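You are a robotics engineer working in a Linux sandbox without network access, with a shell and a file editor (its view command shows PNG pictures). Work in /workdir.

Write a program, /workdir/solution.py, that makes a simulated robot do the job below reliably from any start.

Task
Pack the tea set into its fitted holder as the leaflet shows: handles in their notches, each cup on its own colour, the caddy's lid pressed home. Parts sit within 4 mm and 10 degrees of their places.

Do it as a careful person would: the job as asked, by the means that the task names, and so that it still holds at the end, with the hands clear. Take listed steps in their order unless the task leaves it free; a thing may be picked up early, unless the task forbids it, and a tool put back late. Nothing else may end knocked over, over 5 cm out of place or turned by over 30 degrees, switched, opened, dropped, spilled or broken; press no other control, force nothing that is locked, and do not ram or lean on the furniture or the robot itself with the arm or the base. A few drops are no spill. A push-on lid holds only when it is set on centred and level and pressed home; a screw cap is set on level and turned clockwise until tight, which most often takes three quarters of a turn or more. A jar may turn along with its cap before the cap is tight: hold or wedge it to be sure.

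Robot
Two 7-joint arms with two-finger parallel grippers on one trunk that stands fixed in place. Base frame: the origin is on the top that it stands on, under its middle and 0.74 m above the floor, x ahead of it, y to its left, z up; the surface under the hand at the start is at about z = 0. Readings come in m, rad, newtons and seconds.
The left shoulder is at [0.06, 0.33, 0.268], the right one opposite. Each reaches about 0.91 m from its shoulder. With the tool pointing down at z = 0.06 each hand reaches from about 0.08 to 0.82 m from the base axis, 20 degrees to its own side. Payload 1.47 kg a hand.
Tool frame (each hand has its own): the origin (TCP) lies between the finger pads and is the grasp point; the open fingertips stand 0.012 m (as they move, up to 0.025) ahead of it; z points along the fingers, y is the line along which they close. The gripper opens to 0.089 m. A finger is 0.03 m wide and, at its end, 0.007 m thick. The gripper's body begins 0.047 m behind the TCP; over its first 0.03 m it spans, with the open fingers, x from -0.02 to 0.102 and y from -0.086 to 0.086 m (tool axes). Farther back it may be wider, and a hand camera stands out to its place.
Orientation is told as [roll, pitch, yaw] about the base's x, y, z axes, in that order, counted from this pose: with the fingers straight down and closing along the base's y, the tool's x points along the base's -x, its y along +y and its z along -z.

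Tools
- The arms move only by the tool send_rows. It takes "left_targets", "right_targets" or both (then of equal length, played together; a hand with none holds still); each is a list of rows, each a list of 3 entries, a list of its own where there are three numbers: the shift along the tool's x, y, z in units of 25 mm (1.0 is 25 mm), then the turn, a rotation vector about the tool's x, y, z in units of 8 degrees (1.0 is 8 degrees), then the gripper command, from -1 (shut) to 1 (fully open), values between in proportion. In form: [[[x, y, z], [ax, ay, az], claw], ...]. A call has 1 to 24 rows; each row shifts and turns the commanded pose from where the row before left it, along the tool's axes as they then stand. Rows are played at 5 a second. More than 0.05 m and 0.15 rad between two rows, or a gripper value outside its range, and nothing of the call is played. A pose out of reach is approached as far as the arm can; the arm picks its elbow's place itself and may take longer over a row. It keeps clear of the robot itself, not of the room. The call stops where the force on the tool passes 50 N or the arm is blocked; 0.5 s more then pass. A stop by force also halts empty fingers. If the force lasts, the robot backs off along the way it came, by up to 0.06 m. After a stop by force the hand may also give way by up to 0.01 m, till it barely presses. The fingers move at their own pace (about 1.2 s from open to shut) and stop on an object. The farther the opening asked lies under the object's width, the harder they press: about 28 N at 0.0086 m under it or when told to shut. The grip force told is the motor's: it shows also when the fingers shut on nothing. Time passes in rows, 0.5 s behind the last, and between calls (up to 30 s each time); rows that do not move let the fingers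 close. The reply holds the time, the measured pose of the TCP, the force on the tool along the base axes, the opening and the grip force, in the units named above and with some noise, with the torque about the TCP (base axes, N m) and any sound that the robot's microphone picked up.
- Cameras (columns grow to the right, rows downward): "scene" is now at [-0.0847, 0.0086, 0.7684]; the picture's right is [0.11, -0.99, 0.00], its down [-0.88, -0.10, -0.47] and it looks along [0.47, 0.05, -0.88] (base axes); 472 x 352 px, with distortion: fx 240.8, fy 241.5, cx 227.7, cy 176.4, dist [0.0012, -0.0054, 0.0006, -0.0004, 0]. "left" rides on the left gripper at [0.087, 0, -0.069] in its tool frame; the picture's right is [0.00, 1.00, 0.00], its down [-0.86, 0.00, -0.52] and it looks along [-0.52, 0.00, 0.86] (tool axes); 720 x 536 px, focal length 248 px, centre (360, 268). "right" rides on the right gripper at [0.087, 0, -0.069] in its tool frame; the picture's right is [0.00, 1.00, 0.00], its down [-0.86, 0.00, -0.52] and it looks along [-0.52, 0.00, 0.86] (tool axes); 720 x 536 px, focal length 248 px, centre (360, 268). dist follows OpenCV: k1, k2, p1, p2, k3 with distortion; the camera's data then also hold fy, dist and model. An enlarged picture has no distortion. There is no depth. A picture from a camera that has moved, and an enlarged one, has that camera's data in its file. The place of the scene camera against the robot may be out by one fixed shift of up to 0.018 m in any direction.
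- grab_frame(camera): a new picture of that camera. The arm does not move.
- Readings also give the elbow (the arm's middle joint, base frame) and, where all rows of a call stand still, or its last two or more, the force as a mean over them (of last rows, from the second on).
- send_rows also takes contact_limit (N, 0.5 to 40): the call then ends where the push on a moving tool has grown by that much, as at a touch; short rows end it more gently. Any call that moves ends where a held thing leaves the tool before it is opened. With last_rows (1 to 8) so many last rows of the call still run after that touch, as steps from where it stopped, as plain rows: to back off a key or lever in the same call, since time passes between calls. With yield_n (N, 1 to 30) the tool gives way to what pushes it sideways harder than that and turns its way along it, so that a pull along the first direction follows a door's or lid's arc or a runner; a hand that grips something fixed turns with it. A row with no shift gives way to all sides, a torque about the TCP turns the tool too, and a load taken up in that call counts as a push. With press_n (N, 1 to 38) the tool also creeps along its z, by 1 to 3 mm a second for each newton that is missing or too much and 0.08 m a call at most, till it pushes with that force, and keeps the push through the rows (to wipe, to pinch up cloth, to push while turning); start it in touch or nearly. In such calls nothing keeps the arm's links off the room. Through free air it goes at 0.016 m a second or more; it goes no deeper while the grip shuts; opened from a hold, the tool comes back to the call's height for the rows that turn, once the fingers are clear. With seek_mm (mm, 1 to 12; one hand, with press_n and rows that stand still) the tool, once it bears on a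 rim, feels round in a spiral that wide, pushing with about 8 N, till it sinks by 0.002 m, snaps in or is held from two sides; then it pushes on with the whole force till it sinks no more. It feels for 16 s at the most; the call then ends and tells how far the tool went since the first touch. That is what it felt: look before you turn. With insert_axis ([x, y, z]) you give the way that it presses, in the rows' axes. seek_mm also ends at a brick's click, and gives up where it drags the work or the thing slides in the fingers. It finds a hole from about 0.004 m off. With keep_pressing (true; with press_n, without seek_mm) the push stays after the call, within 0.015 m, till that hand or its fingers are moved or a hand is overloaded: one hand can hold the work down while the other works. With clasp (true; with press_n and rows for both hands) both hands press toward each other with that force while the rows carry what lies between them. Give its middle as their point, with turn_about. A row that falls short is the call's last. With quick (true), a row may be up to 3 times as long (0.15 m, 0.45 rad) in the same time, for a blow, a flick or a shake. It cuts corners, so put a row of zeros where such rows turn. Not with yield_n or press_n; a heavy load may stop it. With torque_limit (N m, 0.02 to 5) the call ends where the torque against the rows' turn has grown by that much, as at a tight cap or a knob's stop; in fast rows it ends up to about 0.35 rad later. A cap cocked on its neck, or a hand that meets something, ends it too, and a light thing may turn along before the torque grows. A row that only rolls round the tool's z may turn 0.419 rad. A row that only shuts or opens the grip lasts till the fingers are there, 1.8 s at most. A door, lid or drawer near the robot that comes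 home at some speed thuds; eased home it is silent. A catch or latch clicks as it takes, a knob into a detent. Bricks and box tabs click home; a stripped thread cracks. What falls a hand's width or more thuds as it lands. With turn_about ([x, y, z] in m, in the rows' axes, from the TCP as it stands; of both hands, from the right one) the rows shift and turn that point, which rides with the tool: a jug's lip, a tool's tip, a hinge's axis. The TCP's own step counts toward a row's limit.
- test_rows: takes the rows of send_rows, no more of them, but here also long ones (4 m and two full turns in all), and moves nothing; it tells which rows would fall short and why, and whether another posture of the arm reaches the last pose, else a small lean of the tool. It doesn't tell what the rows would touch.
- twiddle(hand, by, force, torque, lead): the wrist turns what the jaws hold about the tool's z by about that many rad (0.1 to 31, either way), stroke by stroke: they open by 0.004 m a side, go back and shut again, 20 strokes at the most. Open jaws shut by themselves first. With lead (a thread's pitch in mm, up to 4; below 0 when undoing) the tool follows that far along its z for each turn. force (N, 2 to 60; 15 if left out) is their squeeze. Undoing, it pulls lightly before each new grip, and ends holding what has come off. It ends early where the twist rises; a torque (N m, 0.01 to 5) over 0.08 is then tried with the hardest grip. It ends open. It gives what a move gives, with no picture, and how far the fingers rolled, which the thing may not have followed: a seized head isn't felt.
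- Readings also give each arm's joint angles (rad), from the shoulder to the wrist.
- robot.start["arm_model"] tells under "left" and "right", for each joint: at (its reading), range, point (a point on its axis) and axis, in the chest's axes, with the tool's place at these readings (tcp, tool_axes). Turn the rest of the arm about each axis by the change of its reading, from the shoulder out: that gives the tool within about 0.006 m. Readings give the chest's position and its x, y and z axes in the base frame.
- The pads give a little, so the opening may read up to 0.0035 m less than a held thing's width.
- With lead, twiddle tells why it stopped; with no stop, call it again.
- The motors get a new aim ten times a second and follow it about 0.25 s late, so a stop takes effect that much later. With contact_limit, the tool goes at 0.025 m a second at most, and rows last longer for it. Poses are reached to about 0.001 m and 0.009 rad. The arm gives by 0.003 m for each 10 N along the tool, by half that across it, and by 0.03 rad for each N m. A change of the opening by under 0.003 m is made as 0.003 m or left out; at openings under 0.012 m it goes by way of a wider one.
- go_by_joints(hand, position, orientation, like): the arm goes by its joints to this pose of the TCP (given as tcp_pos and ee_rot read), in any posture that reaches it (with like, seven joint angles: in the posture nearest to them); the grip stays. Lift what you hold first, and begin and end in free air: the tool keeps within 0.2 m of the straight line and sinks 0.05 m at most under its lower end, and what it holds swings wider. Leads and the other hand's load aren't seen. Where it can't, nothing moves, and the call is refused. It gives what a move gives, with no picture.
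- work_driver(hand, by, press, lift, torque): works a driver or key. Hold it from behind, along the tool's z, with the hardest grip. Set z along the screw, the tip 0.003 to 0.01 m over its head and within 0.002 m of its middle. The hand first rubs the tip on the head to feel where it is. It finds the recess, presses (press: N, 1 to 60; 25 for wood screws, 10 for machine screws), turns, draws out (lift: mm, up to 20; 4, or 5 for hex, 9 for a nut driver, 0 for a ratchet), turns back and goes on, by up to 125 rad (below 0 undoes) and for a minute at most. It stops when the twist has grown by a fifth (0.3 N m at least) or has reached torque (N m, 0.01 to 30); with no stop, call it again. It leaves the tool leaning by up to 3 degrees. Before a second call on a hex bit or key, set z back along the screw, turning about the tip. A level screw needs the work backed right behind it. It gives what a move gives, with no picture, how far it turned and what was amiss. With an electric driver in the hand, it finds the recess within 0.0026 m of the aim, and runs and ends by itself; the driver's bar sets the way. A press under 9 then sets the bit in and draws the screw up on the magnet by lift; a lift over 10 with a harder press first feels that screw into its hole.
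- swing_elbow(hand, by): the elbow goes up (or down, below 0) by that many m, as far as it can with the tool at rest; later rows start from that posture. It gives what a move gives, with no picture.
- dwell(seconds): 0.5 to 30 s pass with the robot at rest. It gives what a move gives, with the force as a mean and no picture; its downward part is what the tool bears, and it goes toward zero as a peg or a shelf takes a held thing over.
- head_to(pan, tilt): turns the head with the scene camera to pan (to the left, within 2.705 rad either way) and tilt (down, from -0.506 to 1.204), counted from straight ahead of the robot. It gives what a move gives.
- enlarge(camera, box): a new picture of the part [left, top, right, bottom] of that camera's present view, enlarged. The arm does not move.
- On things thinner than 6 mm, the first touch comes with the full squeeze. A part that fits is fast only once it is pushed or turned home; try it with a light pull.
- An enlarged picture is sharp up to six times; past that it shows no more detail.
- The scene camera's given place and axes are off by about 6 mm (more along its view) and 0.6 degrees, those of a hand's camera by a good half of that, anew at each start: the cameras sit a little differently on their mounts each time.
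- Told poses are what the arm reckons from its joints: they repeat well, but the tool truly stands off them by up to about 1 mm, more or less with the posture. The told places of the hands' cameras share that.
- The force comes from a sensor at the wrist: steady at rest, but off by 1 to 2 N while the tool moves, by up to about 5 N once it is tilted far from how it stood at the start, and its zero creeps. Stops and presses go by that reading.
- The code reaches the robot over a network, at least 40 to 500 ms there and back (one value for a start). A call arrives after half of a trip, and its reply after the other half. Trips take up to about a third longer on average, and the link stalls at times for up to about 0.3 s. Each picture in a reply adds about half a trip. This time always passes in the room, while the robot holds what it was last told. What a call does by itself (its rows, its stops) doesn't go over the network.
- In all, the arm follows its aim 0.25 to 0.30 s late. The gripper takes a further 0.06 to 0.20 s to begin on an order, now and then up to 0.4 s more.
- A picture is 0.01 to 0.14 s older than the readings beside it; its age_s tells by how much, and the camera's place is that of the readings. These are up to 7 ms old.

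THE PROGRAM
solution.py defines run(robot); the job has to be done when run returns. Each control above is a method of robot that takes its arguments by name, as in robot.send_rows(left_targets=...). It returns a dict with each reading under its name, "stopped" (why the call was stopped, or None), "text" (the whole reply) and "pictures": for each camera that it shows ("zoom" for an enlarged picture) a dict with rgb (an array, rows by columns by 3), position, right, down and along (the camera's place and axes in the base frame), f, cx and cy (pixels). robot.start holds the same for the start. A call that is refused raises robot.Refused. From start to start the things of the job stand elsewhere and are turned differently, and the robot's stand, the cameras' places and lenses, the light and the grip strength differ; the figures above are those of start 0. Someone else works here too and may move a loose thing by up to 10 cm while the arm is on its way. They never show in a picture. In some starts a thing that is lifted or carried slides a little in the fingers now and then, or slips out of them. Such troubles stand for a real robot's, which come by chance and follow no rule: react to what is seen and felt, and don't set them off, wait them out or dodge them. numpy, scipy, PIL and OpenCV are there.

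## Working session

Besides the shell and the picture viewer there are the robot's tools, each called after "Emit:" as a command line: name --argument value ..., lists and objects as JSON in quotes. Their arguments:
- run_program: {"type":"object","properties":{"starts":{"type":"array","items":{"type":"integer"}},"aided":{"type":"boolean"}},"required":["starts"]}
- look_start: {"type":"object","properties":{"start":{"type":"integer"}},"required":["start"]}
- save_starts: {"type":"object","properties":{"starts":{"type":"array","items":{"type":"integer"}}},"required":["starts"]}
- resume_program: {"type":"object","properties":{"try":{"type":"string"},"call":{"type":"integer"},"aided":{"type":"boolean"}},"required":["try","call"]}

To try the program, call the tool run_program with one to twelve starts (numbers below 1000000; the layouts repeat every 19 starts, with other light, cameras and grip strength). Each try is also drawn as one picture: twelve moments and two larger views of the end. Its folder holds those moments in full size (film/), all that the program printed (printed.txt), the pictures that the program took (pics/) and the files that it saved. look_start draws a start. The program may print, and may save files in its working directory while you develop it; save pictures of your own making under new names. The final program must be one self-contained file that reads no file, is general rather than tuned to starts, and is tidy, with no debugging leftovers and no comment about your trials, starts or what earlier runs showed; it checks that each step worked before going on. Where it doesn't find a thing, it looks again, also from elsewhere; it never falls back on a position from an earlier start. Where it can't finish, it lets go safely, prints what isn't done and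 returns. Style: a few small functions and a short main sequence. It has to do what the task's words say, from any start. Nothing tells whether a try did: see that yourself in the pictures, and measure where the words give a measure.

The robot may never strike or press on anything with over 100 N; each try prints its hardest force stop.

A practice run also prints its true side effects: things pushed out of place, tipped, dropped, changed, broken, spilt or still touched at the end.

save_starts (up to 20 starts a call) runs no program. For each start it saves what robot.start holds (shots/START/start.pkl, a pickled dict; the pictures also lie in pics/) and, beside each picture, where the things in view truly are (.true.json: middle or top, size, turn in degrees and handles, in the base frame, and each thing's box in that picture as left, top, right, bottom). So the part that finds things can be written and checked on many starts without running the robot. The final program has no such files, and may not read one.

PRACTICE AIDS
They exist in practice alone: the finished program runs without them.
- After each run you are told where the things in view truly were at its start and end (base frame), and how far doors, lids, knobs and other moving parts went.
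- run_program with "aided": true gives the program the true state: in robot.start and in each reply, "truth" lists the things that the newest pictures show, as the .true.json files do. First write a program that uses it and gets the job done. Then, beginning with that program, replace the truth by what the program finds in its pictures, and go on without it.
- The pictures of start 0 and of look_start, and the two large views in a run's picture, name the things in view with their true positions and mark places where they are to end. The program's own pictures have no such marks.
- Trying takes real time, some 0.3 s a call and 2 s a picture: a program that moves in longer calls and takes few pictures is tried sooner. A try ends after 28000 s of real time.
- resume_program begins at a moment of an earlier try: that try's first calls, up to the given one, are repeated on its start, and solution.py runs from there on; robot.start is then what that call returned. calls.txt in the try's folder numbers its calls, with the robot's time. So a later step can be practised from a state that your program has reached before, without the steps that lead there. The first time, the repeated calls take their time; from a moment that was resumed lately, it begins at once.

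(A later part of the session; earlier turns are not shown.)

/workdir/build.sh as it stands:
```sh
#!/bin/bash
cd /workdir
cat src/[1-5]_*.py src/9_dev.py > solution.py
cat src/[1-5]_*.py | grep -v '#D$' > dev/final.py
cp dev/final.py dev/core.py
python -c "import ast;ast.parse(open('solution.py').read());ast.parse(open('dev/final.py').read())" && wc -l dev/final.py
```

Emit:
resume_program --try "030_start1017" --call 120

```text
start 1017: the program ran to its end; ended at 636 s after 124 calls; force stops 0; side effects: none; picture: runs/034_start1017/film.png
truly, at the start (base frame, m): clay teapot middle [0.425, 0.151, 0.032], turned 110.0 degrees; deep infuser middle [0.261, 0.339, 0.022], turned 51.0 degrees; clay teapot lid middle [0.239, 0.171, 0.02], turned 24.0 degrees; white pitcher middle [0.438, 0.277, 0.035], turned -32.0 degrees; shallow sieve middle [0.174, 0.297, 0.009], turned 129.0 degrees; small white cup middle [0.354, -0.345, 0.024], turned -177.0 degrees; small green cup middle [0.402, -0.445, 0.024], turned 171.0 degrees; small blue cup middle [0.301, -0.427, 0.024], turned 126.0 degrees; small yellow cup middle [0.461, -0.211, 0.024], turned -141.0 degrees; red tea caddy middle [0.445, -0.28, 0.034], turned -90.0 degrees; bamboo tongs middle [0.495, 0.014, 0.014], turned 83.0 degrees; gold caddy lid middle [0.292, -0.274, 0.014], turned -53.0 degrees; fitted tea holder middle [0.32, -0.07, 0.02], turned -90.0 degrees; tea set leaflet middle [0.624, -0.015, 0.133], turned -90.0 degrees; tea board middle [0.35, -0.07, 0.003], turned -90.0 degrees
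truly, at the end (base frame, m): clay teapot middle [0.367, 0.011, 0.046], turned -91.0 degrees; deep infuser middle [0.367, 0.01, 0.058], turned -95.0 degrees; clay teapot lid middle [0.368, 0.011, 0.082], turned 39.0 degrees; white pitcher middle [0.367, -0.098, 0.049], turned -90.0 degrees; shallow sieve middle [0.368, -0.093, 0.073], turned 98.0 degrees; small white cup middle [0.354, -0.345, 0.024], turned -177.0 degrees; small green cup middle [0.402, -0.445, 0.024], turned 171.0 degrees; small blue cup middle [0.301, -0.427, 0.024], turned 126.0 degrees; small yellow cup middle [0.461, -0.211, 0.024], turned -141.0 degrees; red tea caddy middle [0.445, -0.28, 0.034], turned -90.0 degrees; bamboo tongs middle [0.495, 0.014, 0.014], turned 83.0 degrees; gold caddy lid middle [0.292, -0.274, 0.014], turned -53.0 degrees
truly, parts that move: television wall switch turns from -8 (shut) to 8 (open) degrees: 8 at the start, 8 to 8 on the way, 8 at the end
sieve: it has swung in the hand
['teapot', 'pitcher', 'infuser', 'sieve', 'teapot lid']
```

```bash
cd /workdir && cp dev/final_A.py solution.py; ./H 034 1 80; ./L 034 "plan sieve" 40
```

```text
25:holder right [319.6 -70.2 34.0 | -0.0 -0.0 0.4] mount [4.8 -1.6 -5.5 | 0.1 -0.0 -0.6] 0.54
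50:holder left [320.3 -71.3 34.0 | -0.0 -0.0 -0.0] mount [5.1 1.0 -3.8 | -0.2 0.1 -0.3] 0.59
51:found sieve [131.3 266.2 -0.0 | 0.0 0.8 -0.0] 0.58
52:found teapot lid [239.1 170.3 5.9 | -0.3 -0.1 0.0] 0.43
53:found caddy [445.3 -279.0 5.7 | -0.1 -0.1 0.0] 0.67
54:found caddy lid [292.3 -274.2 6.2 | -0.2 0.3 -0.0] 0.65
55:found white cup [354.4 -344.7 6.2 | 0.6 -0.8 0.0] 0.73
56:found green cup [401.7 -445.6 6.2 | -1.5 1.3 0.1] 0.73
57:found blue cup [301.3 -428.3 6.1 | -1.2 -0.4 0.0] 0.71
58:found yellow cup [460.4 -209.6 5.9 | 0.4 0.1 -0.0] 0.74
59:found tongs [494.0 15.0 6.6 | 0.0 1.1 83.4] 0.61
60:leaflet [532.4 -15.5 0.0 | 0.0 -0.0 -0.1] 0.4963460966061796
61:plan sieve left (-30, 120, 0) (-30, 120, 0) 2.71 1.00 tries 1
65:close sieve [131.5 265.4 0.2 | -0.4 0.4 -0.0] moved [0.3 -0.8 0.2 | -0.5 -0.4 0.0] 0.49
71:held sieve [7.3 0.1 31.2 | 26.1 -15.0 116.0] slid [-0.9 -0.0 0.6 | 0.5 -0.7 -0.0] 0.49
75:held sieve [-5.6 -1.1 36.9 | 58.3 -26.9 103.3] slid [-5.9 12.9 1.4 | -28.3 -16.1 4.9] 0.38
77:stand up [427.0 447.5 59.5 | 0.0 -40.0 -162.1] part [400.0 440.0 34.8 | -18.4 -12.4 80.6]
84:SETBACK sieve it has swung in the hand
102:found sieve [427.1 446.8 0.8 | -1.9 1.4 -0.0] 0.58
103:plan sieve left (0, 225, 0) (0, 120, 0) 0.09 0.00 tries 1
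106:close sieve [427.1 447.1 0.1 | -0.4 -0.0 0.0] moved [-0.0 0.3 -0.7 | 1.5 -1.4 -0.0] 0.80
112:held sieve [0.2 0.4 32.4 | -0.3 -0.0 -135.1] slid [0.6 -0.4 0.0 | 0.1 0.2 -0.0] 0.73
117:held sieve [0.1 0.3 32.6 | -0.1 0.4 -135.1] slid [-0.1 -0.0 -0.2 | -0.2 0.4 0.0] 0.63
118:refit [320.0 -71.0 33.4 | -0.0 -0.0 -0.1] 0.69
119:hover [320.0 -71.0 33.4 | -0.0 -0.0 -0.1] off [0.0 0.6 -0.1 | -0.4 0.3 -0.0]
122:lowered sieve [-0.6 0.4 2.2 | 0.2 0.1 0.0]
126:check sieve [0.5 0.2 0.0 | 0.0 0.0 -0.0] 0.67
132:plan teapot lid left (0, 120, 0) (0, 135, 0) 0.62 0.65 tries 1
135:close teapot lid [239.1 170.3 6.1 | -0.3 0.0 0.0] moved [-0.0 0.0 0.2 | 0.0 0.1 -0.0] 0.45
141:held teapot lid [-0.3 0.2 43.3 | -0.0 -0.7 120.0] slid [-0.3 0.1 -0.2 | 0.1 -0.7 0.0] 0.48
144:held teapot lid [-0.0 0.1 43.2 | 0.1 -1.1 120.0] slid [0.3 -0.2 0.1 | -0.1 -0.4 0.0] 0.51
145:refit [320.3 -71.0 33.8 | -0.0 -0.0 0.1] 0.69
146:hover [320.3 -71.0 33.8 | -0.0 -0.0 0.1] off [0.7 -0.6 -1.2 | -0.2 -0.4 -0.0]
149:lowered teapot lid [0.7 -0.3 0.5 | 0.2 -0.0 -0.0]
153:check teapot lid [-0.4 0.4 0.0 | 0.0 0.0 0.0] 0.59
159:cpu 114.025295527 peak MB 379
61:plan sieve left (-30, 120, 0) (-30, 120, 0) 2.71 1.00 tries 1
62-   rows left 26 [136.8 258.6 89.6 | 0.5 -30.2 120.0] off [0.6 0.1 0.1 | 0.1 0.2 -0.3] w 68.0 [-0.1 -0.1  0. ] 491.5 
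63-   rows left 26 [137.2 258.0 89.2 | 0.5 -30.3 120.2] off [1.5 0.0 0.1 | -0.0 0.1 -0.5] w 68.0 [-0.2 -0.1 -0.3] 492.5 
64-   pic 54 left
65-close sieve [131.5 265.4 0.2 | -0.4 0.4 -0.0] moved [0.3 -0.8 0.2 | -0.5 -0.4 0.0] 0.49
66-   rows left 2 [135.5 258.8 75.3 | 0.5 -30.3 119.5] off [-0.7 0.6 0.4 | 0.2 -0.5 0.2] w 68.0 [-0.4  0.  -0.3] 494.1 
67-   rows left 12 c5 [135.7 257.6 31.4 | 0.9 -29.9 119.3] off [-0.3 0.6 -1.1 | -0.1 -0.1 0.3] w 68.0 [-0.3 -0.3 -0.3] 497.1 
68-   rows left 2 [135.5 257.7 31.5 | 0.7 -29.7 119.4] off [-0.2 0.1 0.0 | 0.2 0.2 -0.1] w 53.7 [-0.1 -0.2  0.2] 499.3 
69-   rows left 3 [135.7 257.4 45.8 | 0.6 -29.7 119.4] off [0.7 -0.0 0.4 | 0.1 0.0 -0.0] w 53.7 [-0.1 -0.3 -0.3] 500.7 
70-   pic 59 left
71-held sieve [7.3 0.1 31.2 | 26.1 -15.0 116.0] slid [-0.9 -0.0 0.6 | 0.5 -0.7 -0.0] 0.49
72-   rows left 30 [350.0 -48.3 150.2 | 1.0 -29.6 119.7] off [-0.6 -0.8 -0.4 | -0.2 0.2 -0.4] w 53.0 [-0.1 -0.1 -0.3] 508.0 
73-   rows left 30 [374.7 -100.3 131.8 | 1.0 -29.5 119.8] off [-0.4 -1.6 -1.1 | -0.2 0.3 -0.5] w 53.0 [-0.1 -0.2 -0.2] 509.9 
74-   pic 62 left
75-held sieve [-5.6 -1.1 36.9 | 58.3 -26.9 103.3] slid [-5.9 12.9 1.4 | -28.3 -16.1 4.9] 0.38
76-   rows left 2 [374.7 -100.4 131.7 | 1.0 -29.5 119.8] off [-0.1 0.3 -0.2 | 0.1 -0.1 -0.2] w 53.0 [-0.2 -0.2 -0.2] 511.8 
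77-stand up [427.0 447.5 59.5 | 0.0 -40.0 -162.1] part [400.0 440.0 34.8 | -18.4 -12.4 80.6]
78-   rows left 44 [496.2 262.2 217.5 | 0.3 -36.0 168.5] off [0.2 -0.0 -1.7 | 0.3 0.1 0.3] w 53.0 [ 0.2 -0.1 -0.3] 519.9 
79-   rows left 44 [429.2 448.4 61.4 | -0.4 -40.0 -162.1] off [0.5 -0.2 -3.0 | 0.4 0.0 0.0] w 53.0 [ 0.2  0.1 -0.7] 524.5 
80-   rows left 2 [426.3 446.9 59.7 | 0.2 -40.2 -162.0] off [-0.8 0.4 0.4 | -0.2 -0.2 -0.1] w 53.0 [ 0.7  0.2 -0.8] 525.6 
81-   rows left 9 c5 [426.7 447.2 36.6 | 0.2 -40.3 -162.0] off [-5.7 -0.1 -7.4 | 0.0 -0.1 -0.0] w 53.0 [ 0.1  0.4 -0.1] stopped in row 8 (left hand): the force on the tool changed by as much as was asked; the commanded pose now li
82-   rows left 2 [426.8 447.2 36.5 | 0.2 -40.2 -162.0] off [0.1 0.0 0.0 | 0.0 0.1 0.0] w 63.2 [ 0.4  0.3 -0.3] 529.4 
83-   rows left 5 [425.8 446.2 86.3 | 0.2 -40.2 -162.0] off [-0.8 0.6 1.0 | -0.0 -0.0 -0.0] w 63.2 [ 0.7  0.3 -0.5] 531.0 
84-SETBACK sieve it has swung in the hand
85-   rows left 6 [425.7 446.5 200.6 | 0.1 0.2 -162.0] off [-0.0 -0.3 -0.6 | -0.1 0.2 -0.0] w 63.2 [ 0.1  0.3 -0.3] 532.9 
86-   rows left 9 [320.0 480.2 329.8 | -0.3 -0.2 -179.9] off [0.0 -0.2 0.2 | 0.3 -0.2 -0.1] w 88.7 [ 0.2  0.1 -0.2] 536.0 
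87-   rows left 1 [320.1 480.3 329.8 | 0.2 0.3 -180.0] off [0.1 -0.1 0.2 | -0.2 0.3 0.1] w 88.7 [0. 0. 0.] 536.8 
88-   unwound left [320.4 480.2 329.7 | 0.2 0.1 -180.0] False
89-   rows left 11 [398.8 439.5 220.0 | -0.1 0.0 117.9] off [-0.4 0.7 0.0 | 0.1 -0.0 -0.0] w 88.7 [ 0.3  0.4 -0.1] 541.2 
90-   pic 76 left
91-   rows left 13 [398.7 439.3 219.7 | -0.3 0.0 -162.2] off [-0.9 -0.1 0.3 | 0.3 0.0 0.1] w 88.7 [0.3 0.1 0.2] 544.7 
92-   pic 78 left
93-   rows left 14 [399.8 439.7 220.1 | 0.0 -0.1 -82.1] off [0.2 0.2 -0.1 | 0.0 -0.1 -0.0] w 88.7 [ 0.2  0.  -0.1] 548.4 
94-   pic 80 left
95-   seen [427.1 446.8 0.8 | -1.9 1.4 -0.0] 0.58
96-   seen [427.1 446.8 0.8 | -1.9 1.4 -0.0] 0.58
97-   seen [428.0 443.6 26.2 | -12.4 15.6 -122.6] 0.41
98-   seen [432.3 356.0 18.5 | 63.2 -4.5 -4.0] 0.32
99-   seen [465.5 355.5 18.1 | 62.4 -4.0 -3.0] 0.32
100-   seen [400.7 441.2 14.1 | -22.9 -19.2 83.5] -0.02
101-   seen [368.1 -93.3 64.3 | 0.0 0.0 0.0] 0.00
```

View /workdir/runs/034_start1017/film.png

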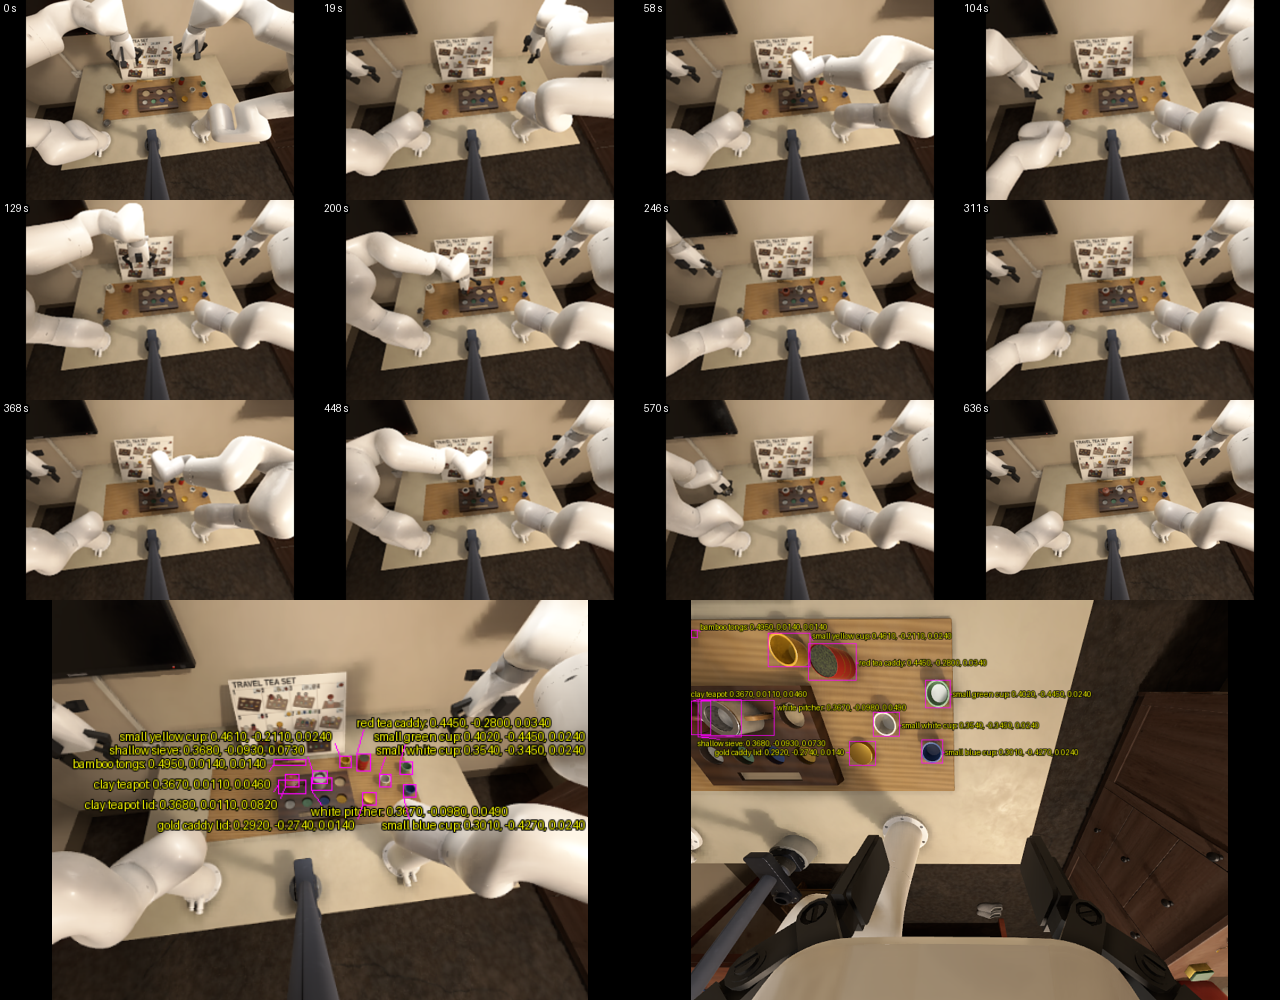

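```bash
cd /workdir && cat dev/pics.py; ls runs/034_start1017/pics | grep png | tr '\n' ' '
```

```text
import sys,glob; sys.path.insert(0,'dev')
import numpy as np; from PIL import Image; from mont import mont
d=glob.glob('runs/'+sys.argv[1]+'*')[0]
fs=sorted(glob.glob(d+'/pics/*_zoom.png'),key=lambda f:int(f.split('/')[-1].split('_')[0]))
ns=[int(l.split()[0]) for l in open(d+'/calls.txt') if 'enlarge' in l]
F=dict(zip(ns[-len(fs):],fs)); pick=[int(a) for a in sys.argv[2:]]
mont([np.array(Image.open(F[n]).convert('RGB').resize((600,447))) for n in pick],'view/p.png',3,tags=[str(n) for n in pick])
152_zoom.png 154_zoom.png 158_zoom.png 160_zoom.png 163_zoom.png 167_zoom.png 169_zoom.png 173_zoom.png 180_zoom.png 182_zoom.png 185_zoom.png 188_zoom.png 191_zoom.png 194_zoom.png 197_zoom.png 200_zoom.png 206_zoom.png 211_zoom.png 214_zoom.png 230_zoom.png 232_zoom.png 234_zoom.png 238_zoom.png 244_zoom.png 248_zoom.png 253_zoom.png 263_zoom.png 268_zoom.png 270_zoom.png 275_zoom.png 
```

```bash
cd /workdir && python dev/pics.py 034 174 179 182 && python - <<'E'
from PIL import Image
a=Image.open('/workdir/runs/034_start1017/pics/211_zoom.png'); b=Image.open('/workdir/runs/034_start1017/pics/214_zoom.png')
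print(a.size)
m=Image.new('RGB',(a.width*2,a.height)); m.paste(a,(0,0)); m.paste(b,(a.width,0)); m.thumbnail((1800,900)); m.save('/workdir/view/swing034.png')
E
```

```text
(720, 536)
```

View /workdir/view/swing034.png

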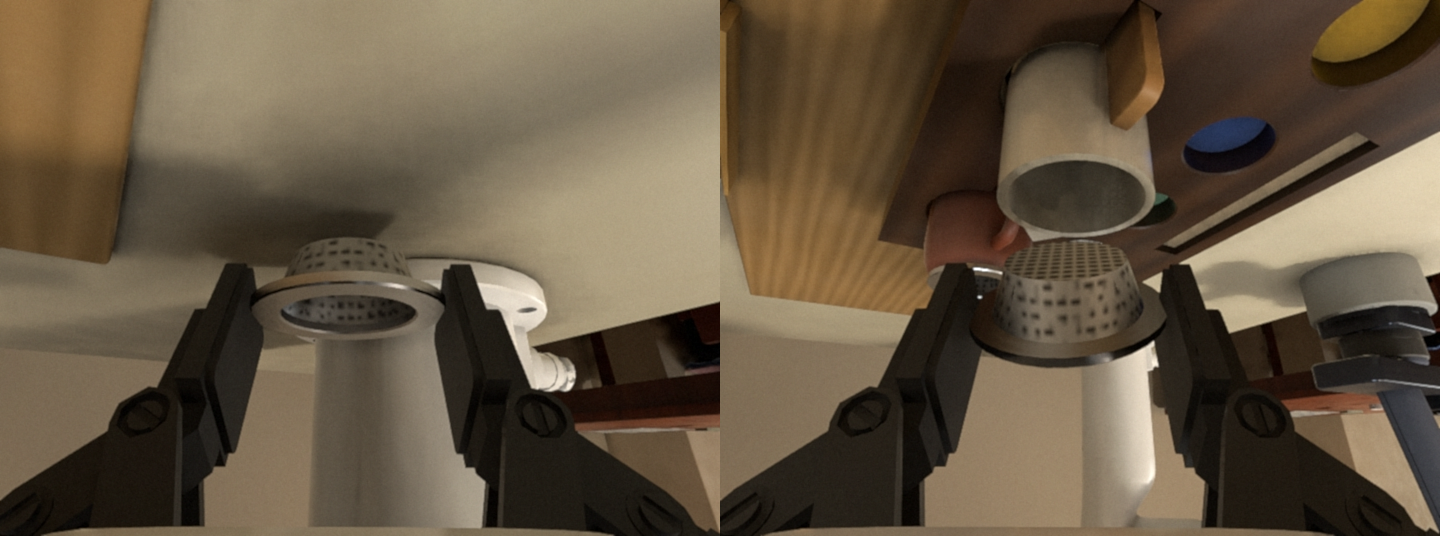

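```bash
cd /workdir && ./build.sh
```

```text
1155 dev/final.py
```

Emit:
run_program --starts '[1020,1021,1022,1023,1024]'

```text
start 1020: the program ran to its end; ended at 788 s after 324 calls; force stops 0; side effects: none; picture: runs/035_start1020/film.png
truly, at the start (base frame, m): clay teapot middle [0.475, 0.162, 0.032], turned -92.0 degrees; deep infuser middle [0.372, 0.325, 0.024], turned 78.0 degrees; clay teapot lid middle [0.25, 0.391, 0.017], turned 71.0 degrees; white pitcher middle [0.287, 0.22, 0.035], turned 75.0 degrees; shallow sieve middle [0.18, 0.241, 0.012], turned 26.0 degrees; small white cup middle [0.472, -0.385, 0.024], turned 95.0 degrees; small green cup middle [0.215, -0.258, 0.024], turned 26.0 degrees; small blue cup middle [0.182, -0.327, 0.021], turned -104.0 degrees; small yellow cup middle [0.33, -0.204, 0.024], turned -46.0 degrees; red tea caddy middle [0.472, -0.197, 0.034], turned 102.0 degrees; bamboo tongs middle [0.472, -0.05, 0.014], turned -124.0 degrees; gold caddy lid middle [0.374, -0.288, 0.014], turned -111.0 degrees; tea set leaflet middle [0.625, -0.02, 0.133], turned -90.0 degrees; fitted tea holder middle [0.32, -0.02, 0.02], turned -90.0 degrees; tea board middle [0.35, -0.02, 0.003], turned -90.0 degrees
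truly, at the end (base frame, m): clay teapot middle [0.369, 0.06, 0.046], turned -90.0 degrees; deep infuser middle [0.369, 0.061, 0.058], turned 17.0 degrees; clay teapot lid middle [0.369, 0.062, 0.082], turned -62.0 degrees; white pitcher middle [0.369, -0.047, 0.049], turned -89.0 degrees; shallow sieve middle [0.368, -0.042, 0.073], turned -21.0 degrees; small white cup middle [0.295, 0.077, 0.038], turned 81.0 degrees; small green cup middle [0.295, 0.012, 0.038], turned 26.0 degrees; small blue cup middle [0.295, -0.051, 0.038], turned 29.0 degrees; small yellow cup middle [0.295, -0.116, 0.038], turned -166.0 degrees; red tea caddy middle [0.37, -0.123, 0.048], turned 161.0 degrees; bamboo tongs middle [0.248, -0.019, 0.036], turned -90.0 degrees; gold caddy lid middle [0.37, -0.123, 0.072], turned -81.0 degrees
The tea set is packed.

start 1021: the program ran to its end; ended at 760 s after 312 calls; force stops 0; side effects: none; picture: runs/035_start1021/film.png
truly, at the start (base frame, m): clay teapot middle [0.425, 0.201, 0.032], turned 110.0 degrees; deep infuser middle [0.35, 0.301, 0.024], turned -180.0 degrees; clay teapot lid middle [0.428, 0.378, 0.02], turned 29.0 degrees; white pitcher middle [0.233, 0.221, 0.035], turned 119.0 degrees; shallow sieve middle [0.307, 0.367, 0.015], turned -176.0 degrees; small white cup middle [0.427, -0.417, 0.024], turned -53.0 degrees; small green cup middle [0.329, -0.32, 0.024], turned -28.0 degrees; small blue cup middle [0.288, -0.396, 0.024], turned -62.0 degrees; small yellow cup middle [0.327, -0.211, 0.024], turned -108.0 degrees; red tea caddy middle [0.434, -0.201, 0.034], turned 154.0 degrees; bamboo tongs middle [0.465, -0.02, 0.014], turned -90.0 degrees; gold caddy lid middle [0.255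, -0.26, 0.014], turned 87.0 degrees; tea set leaflet middle [0.633, 0.062, 0.133], turned -90.0 degrees; fitted tea holder middle [0.32, -0.02, 0.02], turned -90.0 degrees; tea board middle [0.35, -0.02, 0.003], turned -90.0 degrees
truly, at the end (base frame, m): clay teapot middle [0.368, 0.061, 0.046], turned -90.0 degrees; deep infuser middle [0.368, 0.061, 0.058], turned 157.0 degrees; clay teapot lid middle [0.367, 0.061, 0.082], turned -46.0 degrees; white pitcher middle [0.368, -0.047, 0.049], turned -90.0 degrees; shallow sieve middle [0.367, -0.041, 0.073], turned 111.0 degrees; small white cup middle [0.295, 0.076, 0.038], turned -22.0 degrees; small green cup middle [0.295, 0.012, 0.038], turned 48.0 degrees; small blue cup middle [0.295, -0.052, 0.038], turned -47.0 degrees; small yellow cup middle [0.294, -0.115, 0.038], turned 147.0 degrees; red tea caddy middle [0.369, -0.122, 0.048], turned -129.0 degrees; bamboo tongs middle [0.248, -0.02, 0.036], turned -90.0 degrees; gold caddy lid middle [0.369, -0.122, 0.072], turned 117.0 degrees
The tea set is packed.

start 1022: the program ran to its end; ended at 1161 s after 461 calls; force stops 0; side effects: none; picture: runs/035_start1022/film.png
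truly, at the start (base frame, m): clay teapot middle [0.469, 0.162, 0.032], turned 102.0 degrees; deep infuser middle [0.375, 0.212, 0.024], turned 70.0 degrees; clay teapot lid middle [0.512, 0.345, 0.018], turned 104.0 degrees; white pitcher middle [0.331, 0.333, 0.035], turned -85.0 degrees; shallow sieve middle [0.203, 0.259, 0.015], turned 36.0 degrees; small white cup middle [0.341, -0.345, 0.024], turned 147.0 degrees; small green cup middle [0.222, -0.25, 0.024], turned -161.0 degrees; small blue cup middle [0.233, -0.37, 0.024], turned 134.0 degrees; small yellow cup middle [0.321, -0.217, 0.024], turned 31.0 degrees; red tea caddy middle [0.471, -0.191, 0.034], turned -131.0 degrees; bamboo tongs middle [0.48, -0.022, 0.014], turned 76.0 degrees; gold caddy lid middle [0.455, -0.377, 0.014], turned -96.0 degrees; tea set leaflet middle [0.62, 0.015, 0.133], turned -90.0 degrees; fitted tea holder middle [0.32, -0.02, 0.02], turned -90.0 degrees; tea board middle [0.35, -0.02, 0.003], turned -90.0 degrees
truly, at the end (base frame, m): clay teapot middle [0.368, 0.062, 0.046], turned -90.0 degrees; deep infuser middle [0.368, 0.062, 0.058], turned 59.0 degrees; clay teapot lid middle [0.368, 0.061, 0.082], turned 9.0 degrees; white pitcher middle [0.369, -0.046, 0.049], turned -90.0 degrees; shallow sieve middle [0.368, -0.041, 0.073], turned 11.0 degrees; small white cup middle [0.294, 0.076, 0.038], turned 177.0 degrees; small green cup middle [0.294, 0.013, 0.038], turned -86.0 degrees; small blue cup middle [0.295, -0.052, 0.038], turned -50.0 degrees; small yellow cup middle [0.294, -0.116, 0.038], turned -74.0 degrees; red tea caddy middle [0.369, -0.123, 0.048], turned -101.0 degrees; bamboo tongs middle [0.247, -0.019, 0.036], turned -90.0 degrees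; gold caddy lid middle [0.369, -0.123, 0.072], turned -51.0 degrees
truly, parts that move: television wall switch turns from -8 (shut) to 8 (open) degrees: 8 at the start, 8 to 8 on the way, 8 at the end
infuser: the grip missed it
teapot lid: stopped in row 5 (left hand): the held thing left the tool; the commanded pose is now the measured one
teapot lid: stopped in row 14 (left hand): the arm was blocked (hand on something outside); the commanded pose is now the measured one
teapot lid: the teapot lid had to be set down elsewhere first
The tea set is packed.

start 1023: the program ran to its end; ended at 698 s after 319 calls; force stops 0; side effects: none; picture: runs/035_start1023/film.png
truly, at the start (base frame, m): clay teapot middle [0.41, 0.284, 0.032], turned 166.0 degrees; deep infuser middle [0.413, 0.487, 0.022], turned 150.0 degrees; clay teapot lid middle [0.34, 0.405, 0.02], turned -90.0 degrees; white pitcher middle [0.288, 0.278, 0.035], turned 7.0 degrees; shallow sieve middle [0.197, 0.434, 0.015], turned -133.0 degrees; small white cup middle [0.185, -0.139, 0.022], turned -143.0 degrees; small green cup middle [0.368, -0.266, 0.024], turned 0.0 degrees; small blue cup middle [0.296, -0.21, 0.024], turned 38.0 degrees; small yellow cup middle [0.456, -0.059, 0.024], turned -162.0 degrees; red tea caddy middle [0.325, -0.131, 0.034], turned 113.0 degrees; bamboo tongs middle [0.465, 0.08, 0.014], turned -90.0 degrees; gold caddy lid middle [0.469, -0.205, 0.014], turned 4.0 degrees; tea set leaflet middle [0.625, 0.08, 0.133], turned -90.0 degrees; fitted tea holder middle [0.32, 0.08, 0.02], turned -90.0 degrees; tea board middle [0.35, 0.08, 0.003], turned -90.0 degrees
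truly, at the end (base frame, m): clay teapot middle [0.369, 0.161, 0.046], turned -90.0 degrees; deep infuser middle [0.368, 0.162, 0.058], turned 3.0 degrees; clay teapot lid middle [0.367, 0.161, 0.082], turned -106.0 degrees; white pitcher middle [0.369, 0.053, 0.049], turned -90.0 degrees; shallow sieve middle [0.368, 0.057, 0.073], turned 108.0 degrees; small white cup middle [0.294, 0.176, 0.038], turned -114.0 degrees; small green cup middle [0.294, 0.112, 0.038], turned 76.0 degrees; small blue cup middle [0.294, 0.048, 0.038], turned 67.0 degrees; small yellow cup middle [0.294, -0.017, 0.038], turned -43.0 degrees; red tea caddy middle [0.369, -0.023, 0.048], turned 113.0 degrees; bamboo tongs middle [0.247, 0.08, 0.036], turned -90.0 degrees; gold caddy lid middle [0.369, -0.023, 0.072], turned 18.0 degrees
The tea set is packed.

start 1024: the program ran to its end; ended at 797 s after 328 calls; force stops 0; side effects: none; picture: runs/035_start1024/film.png
truly, at the start (base frame, m): clay teapot middle [0.469, 0.191, 0.032], turned 80.0 degrees; deep infuser middle [0.486, 0.366, 0.024], turned 39.0 degrees; clay teapot lid middle [0.333, 0.389, 0.02], turned 46.0 degrees; white pitcher middle [0.255, 0.238, 0.035], turned 97.0 degrees; shallow sieve middle [0.165, 0.361, 0.009], turned 30.0 degrees; small white cup middle [0.486, -0.236, 0.024], turned -34.0 degrees; small green cup middle [0.431, -0.363, 0.024], turned 43.0 degrees; small blue cup middle [0.286, -0.264, 0.024], turned 134.0 degrees; small yellow cup middle [0.362, -0.156, 0.024], turned -4.0 degrees; red tea caddy middle [0.447, -0.15, 0.034], turned -168.0 degrees; bamboo tongs middle [0.467, -0.026, 0.014], turned 67.0 degrees; gold caddy lid middle [0.503, -0.327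, 0.014], turned -85.0 degrees; fitted tea holder middle [0.32, 0.03, 0.02], turned -90.0 degrees; tea board middle [0.35, 0.03, 0.003], turned -90.0 degrees; tea set leaflet middle [0.622, 0.02, 0.133], turned -90.0 degrees
truly, at the end (base frame, m): clay teapot middle [0.369, 0.111, 0.046], turned -90.0 degrees; deep infuser middle [0.368, 0.111, 0.058], turned -62.0 degrees; clay teapot lid middle [0.368, 0.11, 0.082], turned -14.0 degrees; white pitcher middle [0.368, 0.003, 0.049], turned -90.0 degrees; shallow sieve middle [0.368, 0.006, 0.073], turned -28.0 degrees; small white cup middle [0.295, 0.127, 0.038], turned -6.0 degrees; small green cup middle [0.293, 0.062, 0.038], turned 148.0 degrees; small blue cup middle [0.295, -0.002, 0.038], turned -170.0 degrees; small yellow cup middle [0.294, -0.065, 0.038], turned 57.0 degrees; red tea caddy middle [0.369, -0.072, 0.048], turned -123.0 degrees; bamboo tongs middle [0.247, 0.03, 0.036], turned -90.0 degrees; gold caddy lid middle [0.369, -0.072, 0.072], turned -41.0 degrees
caddy: the grip missed it
The tea set is packed.
```

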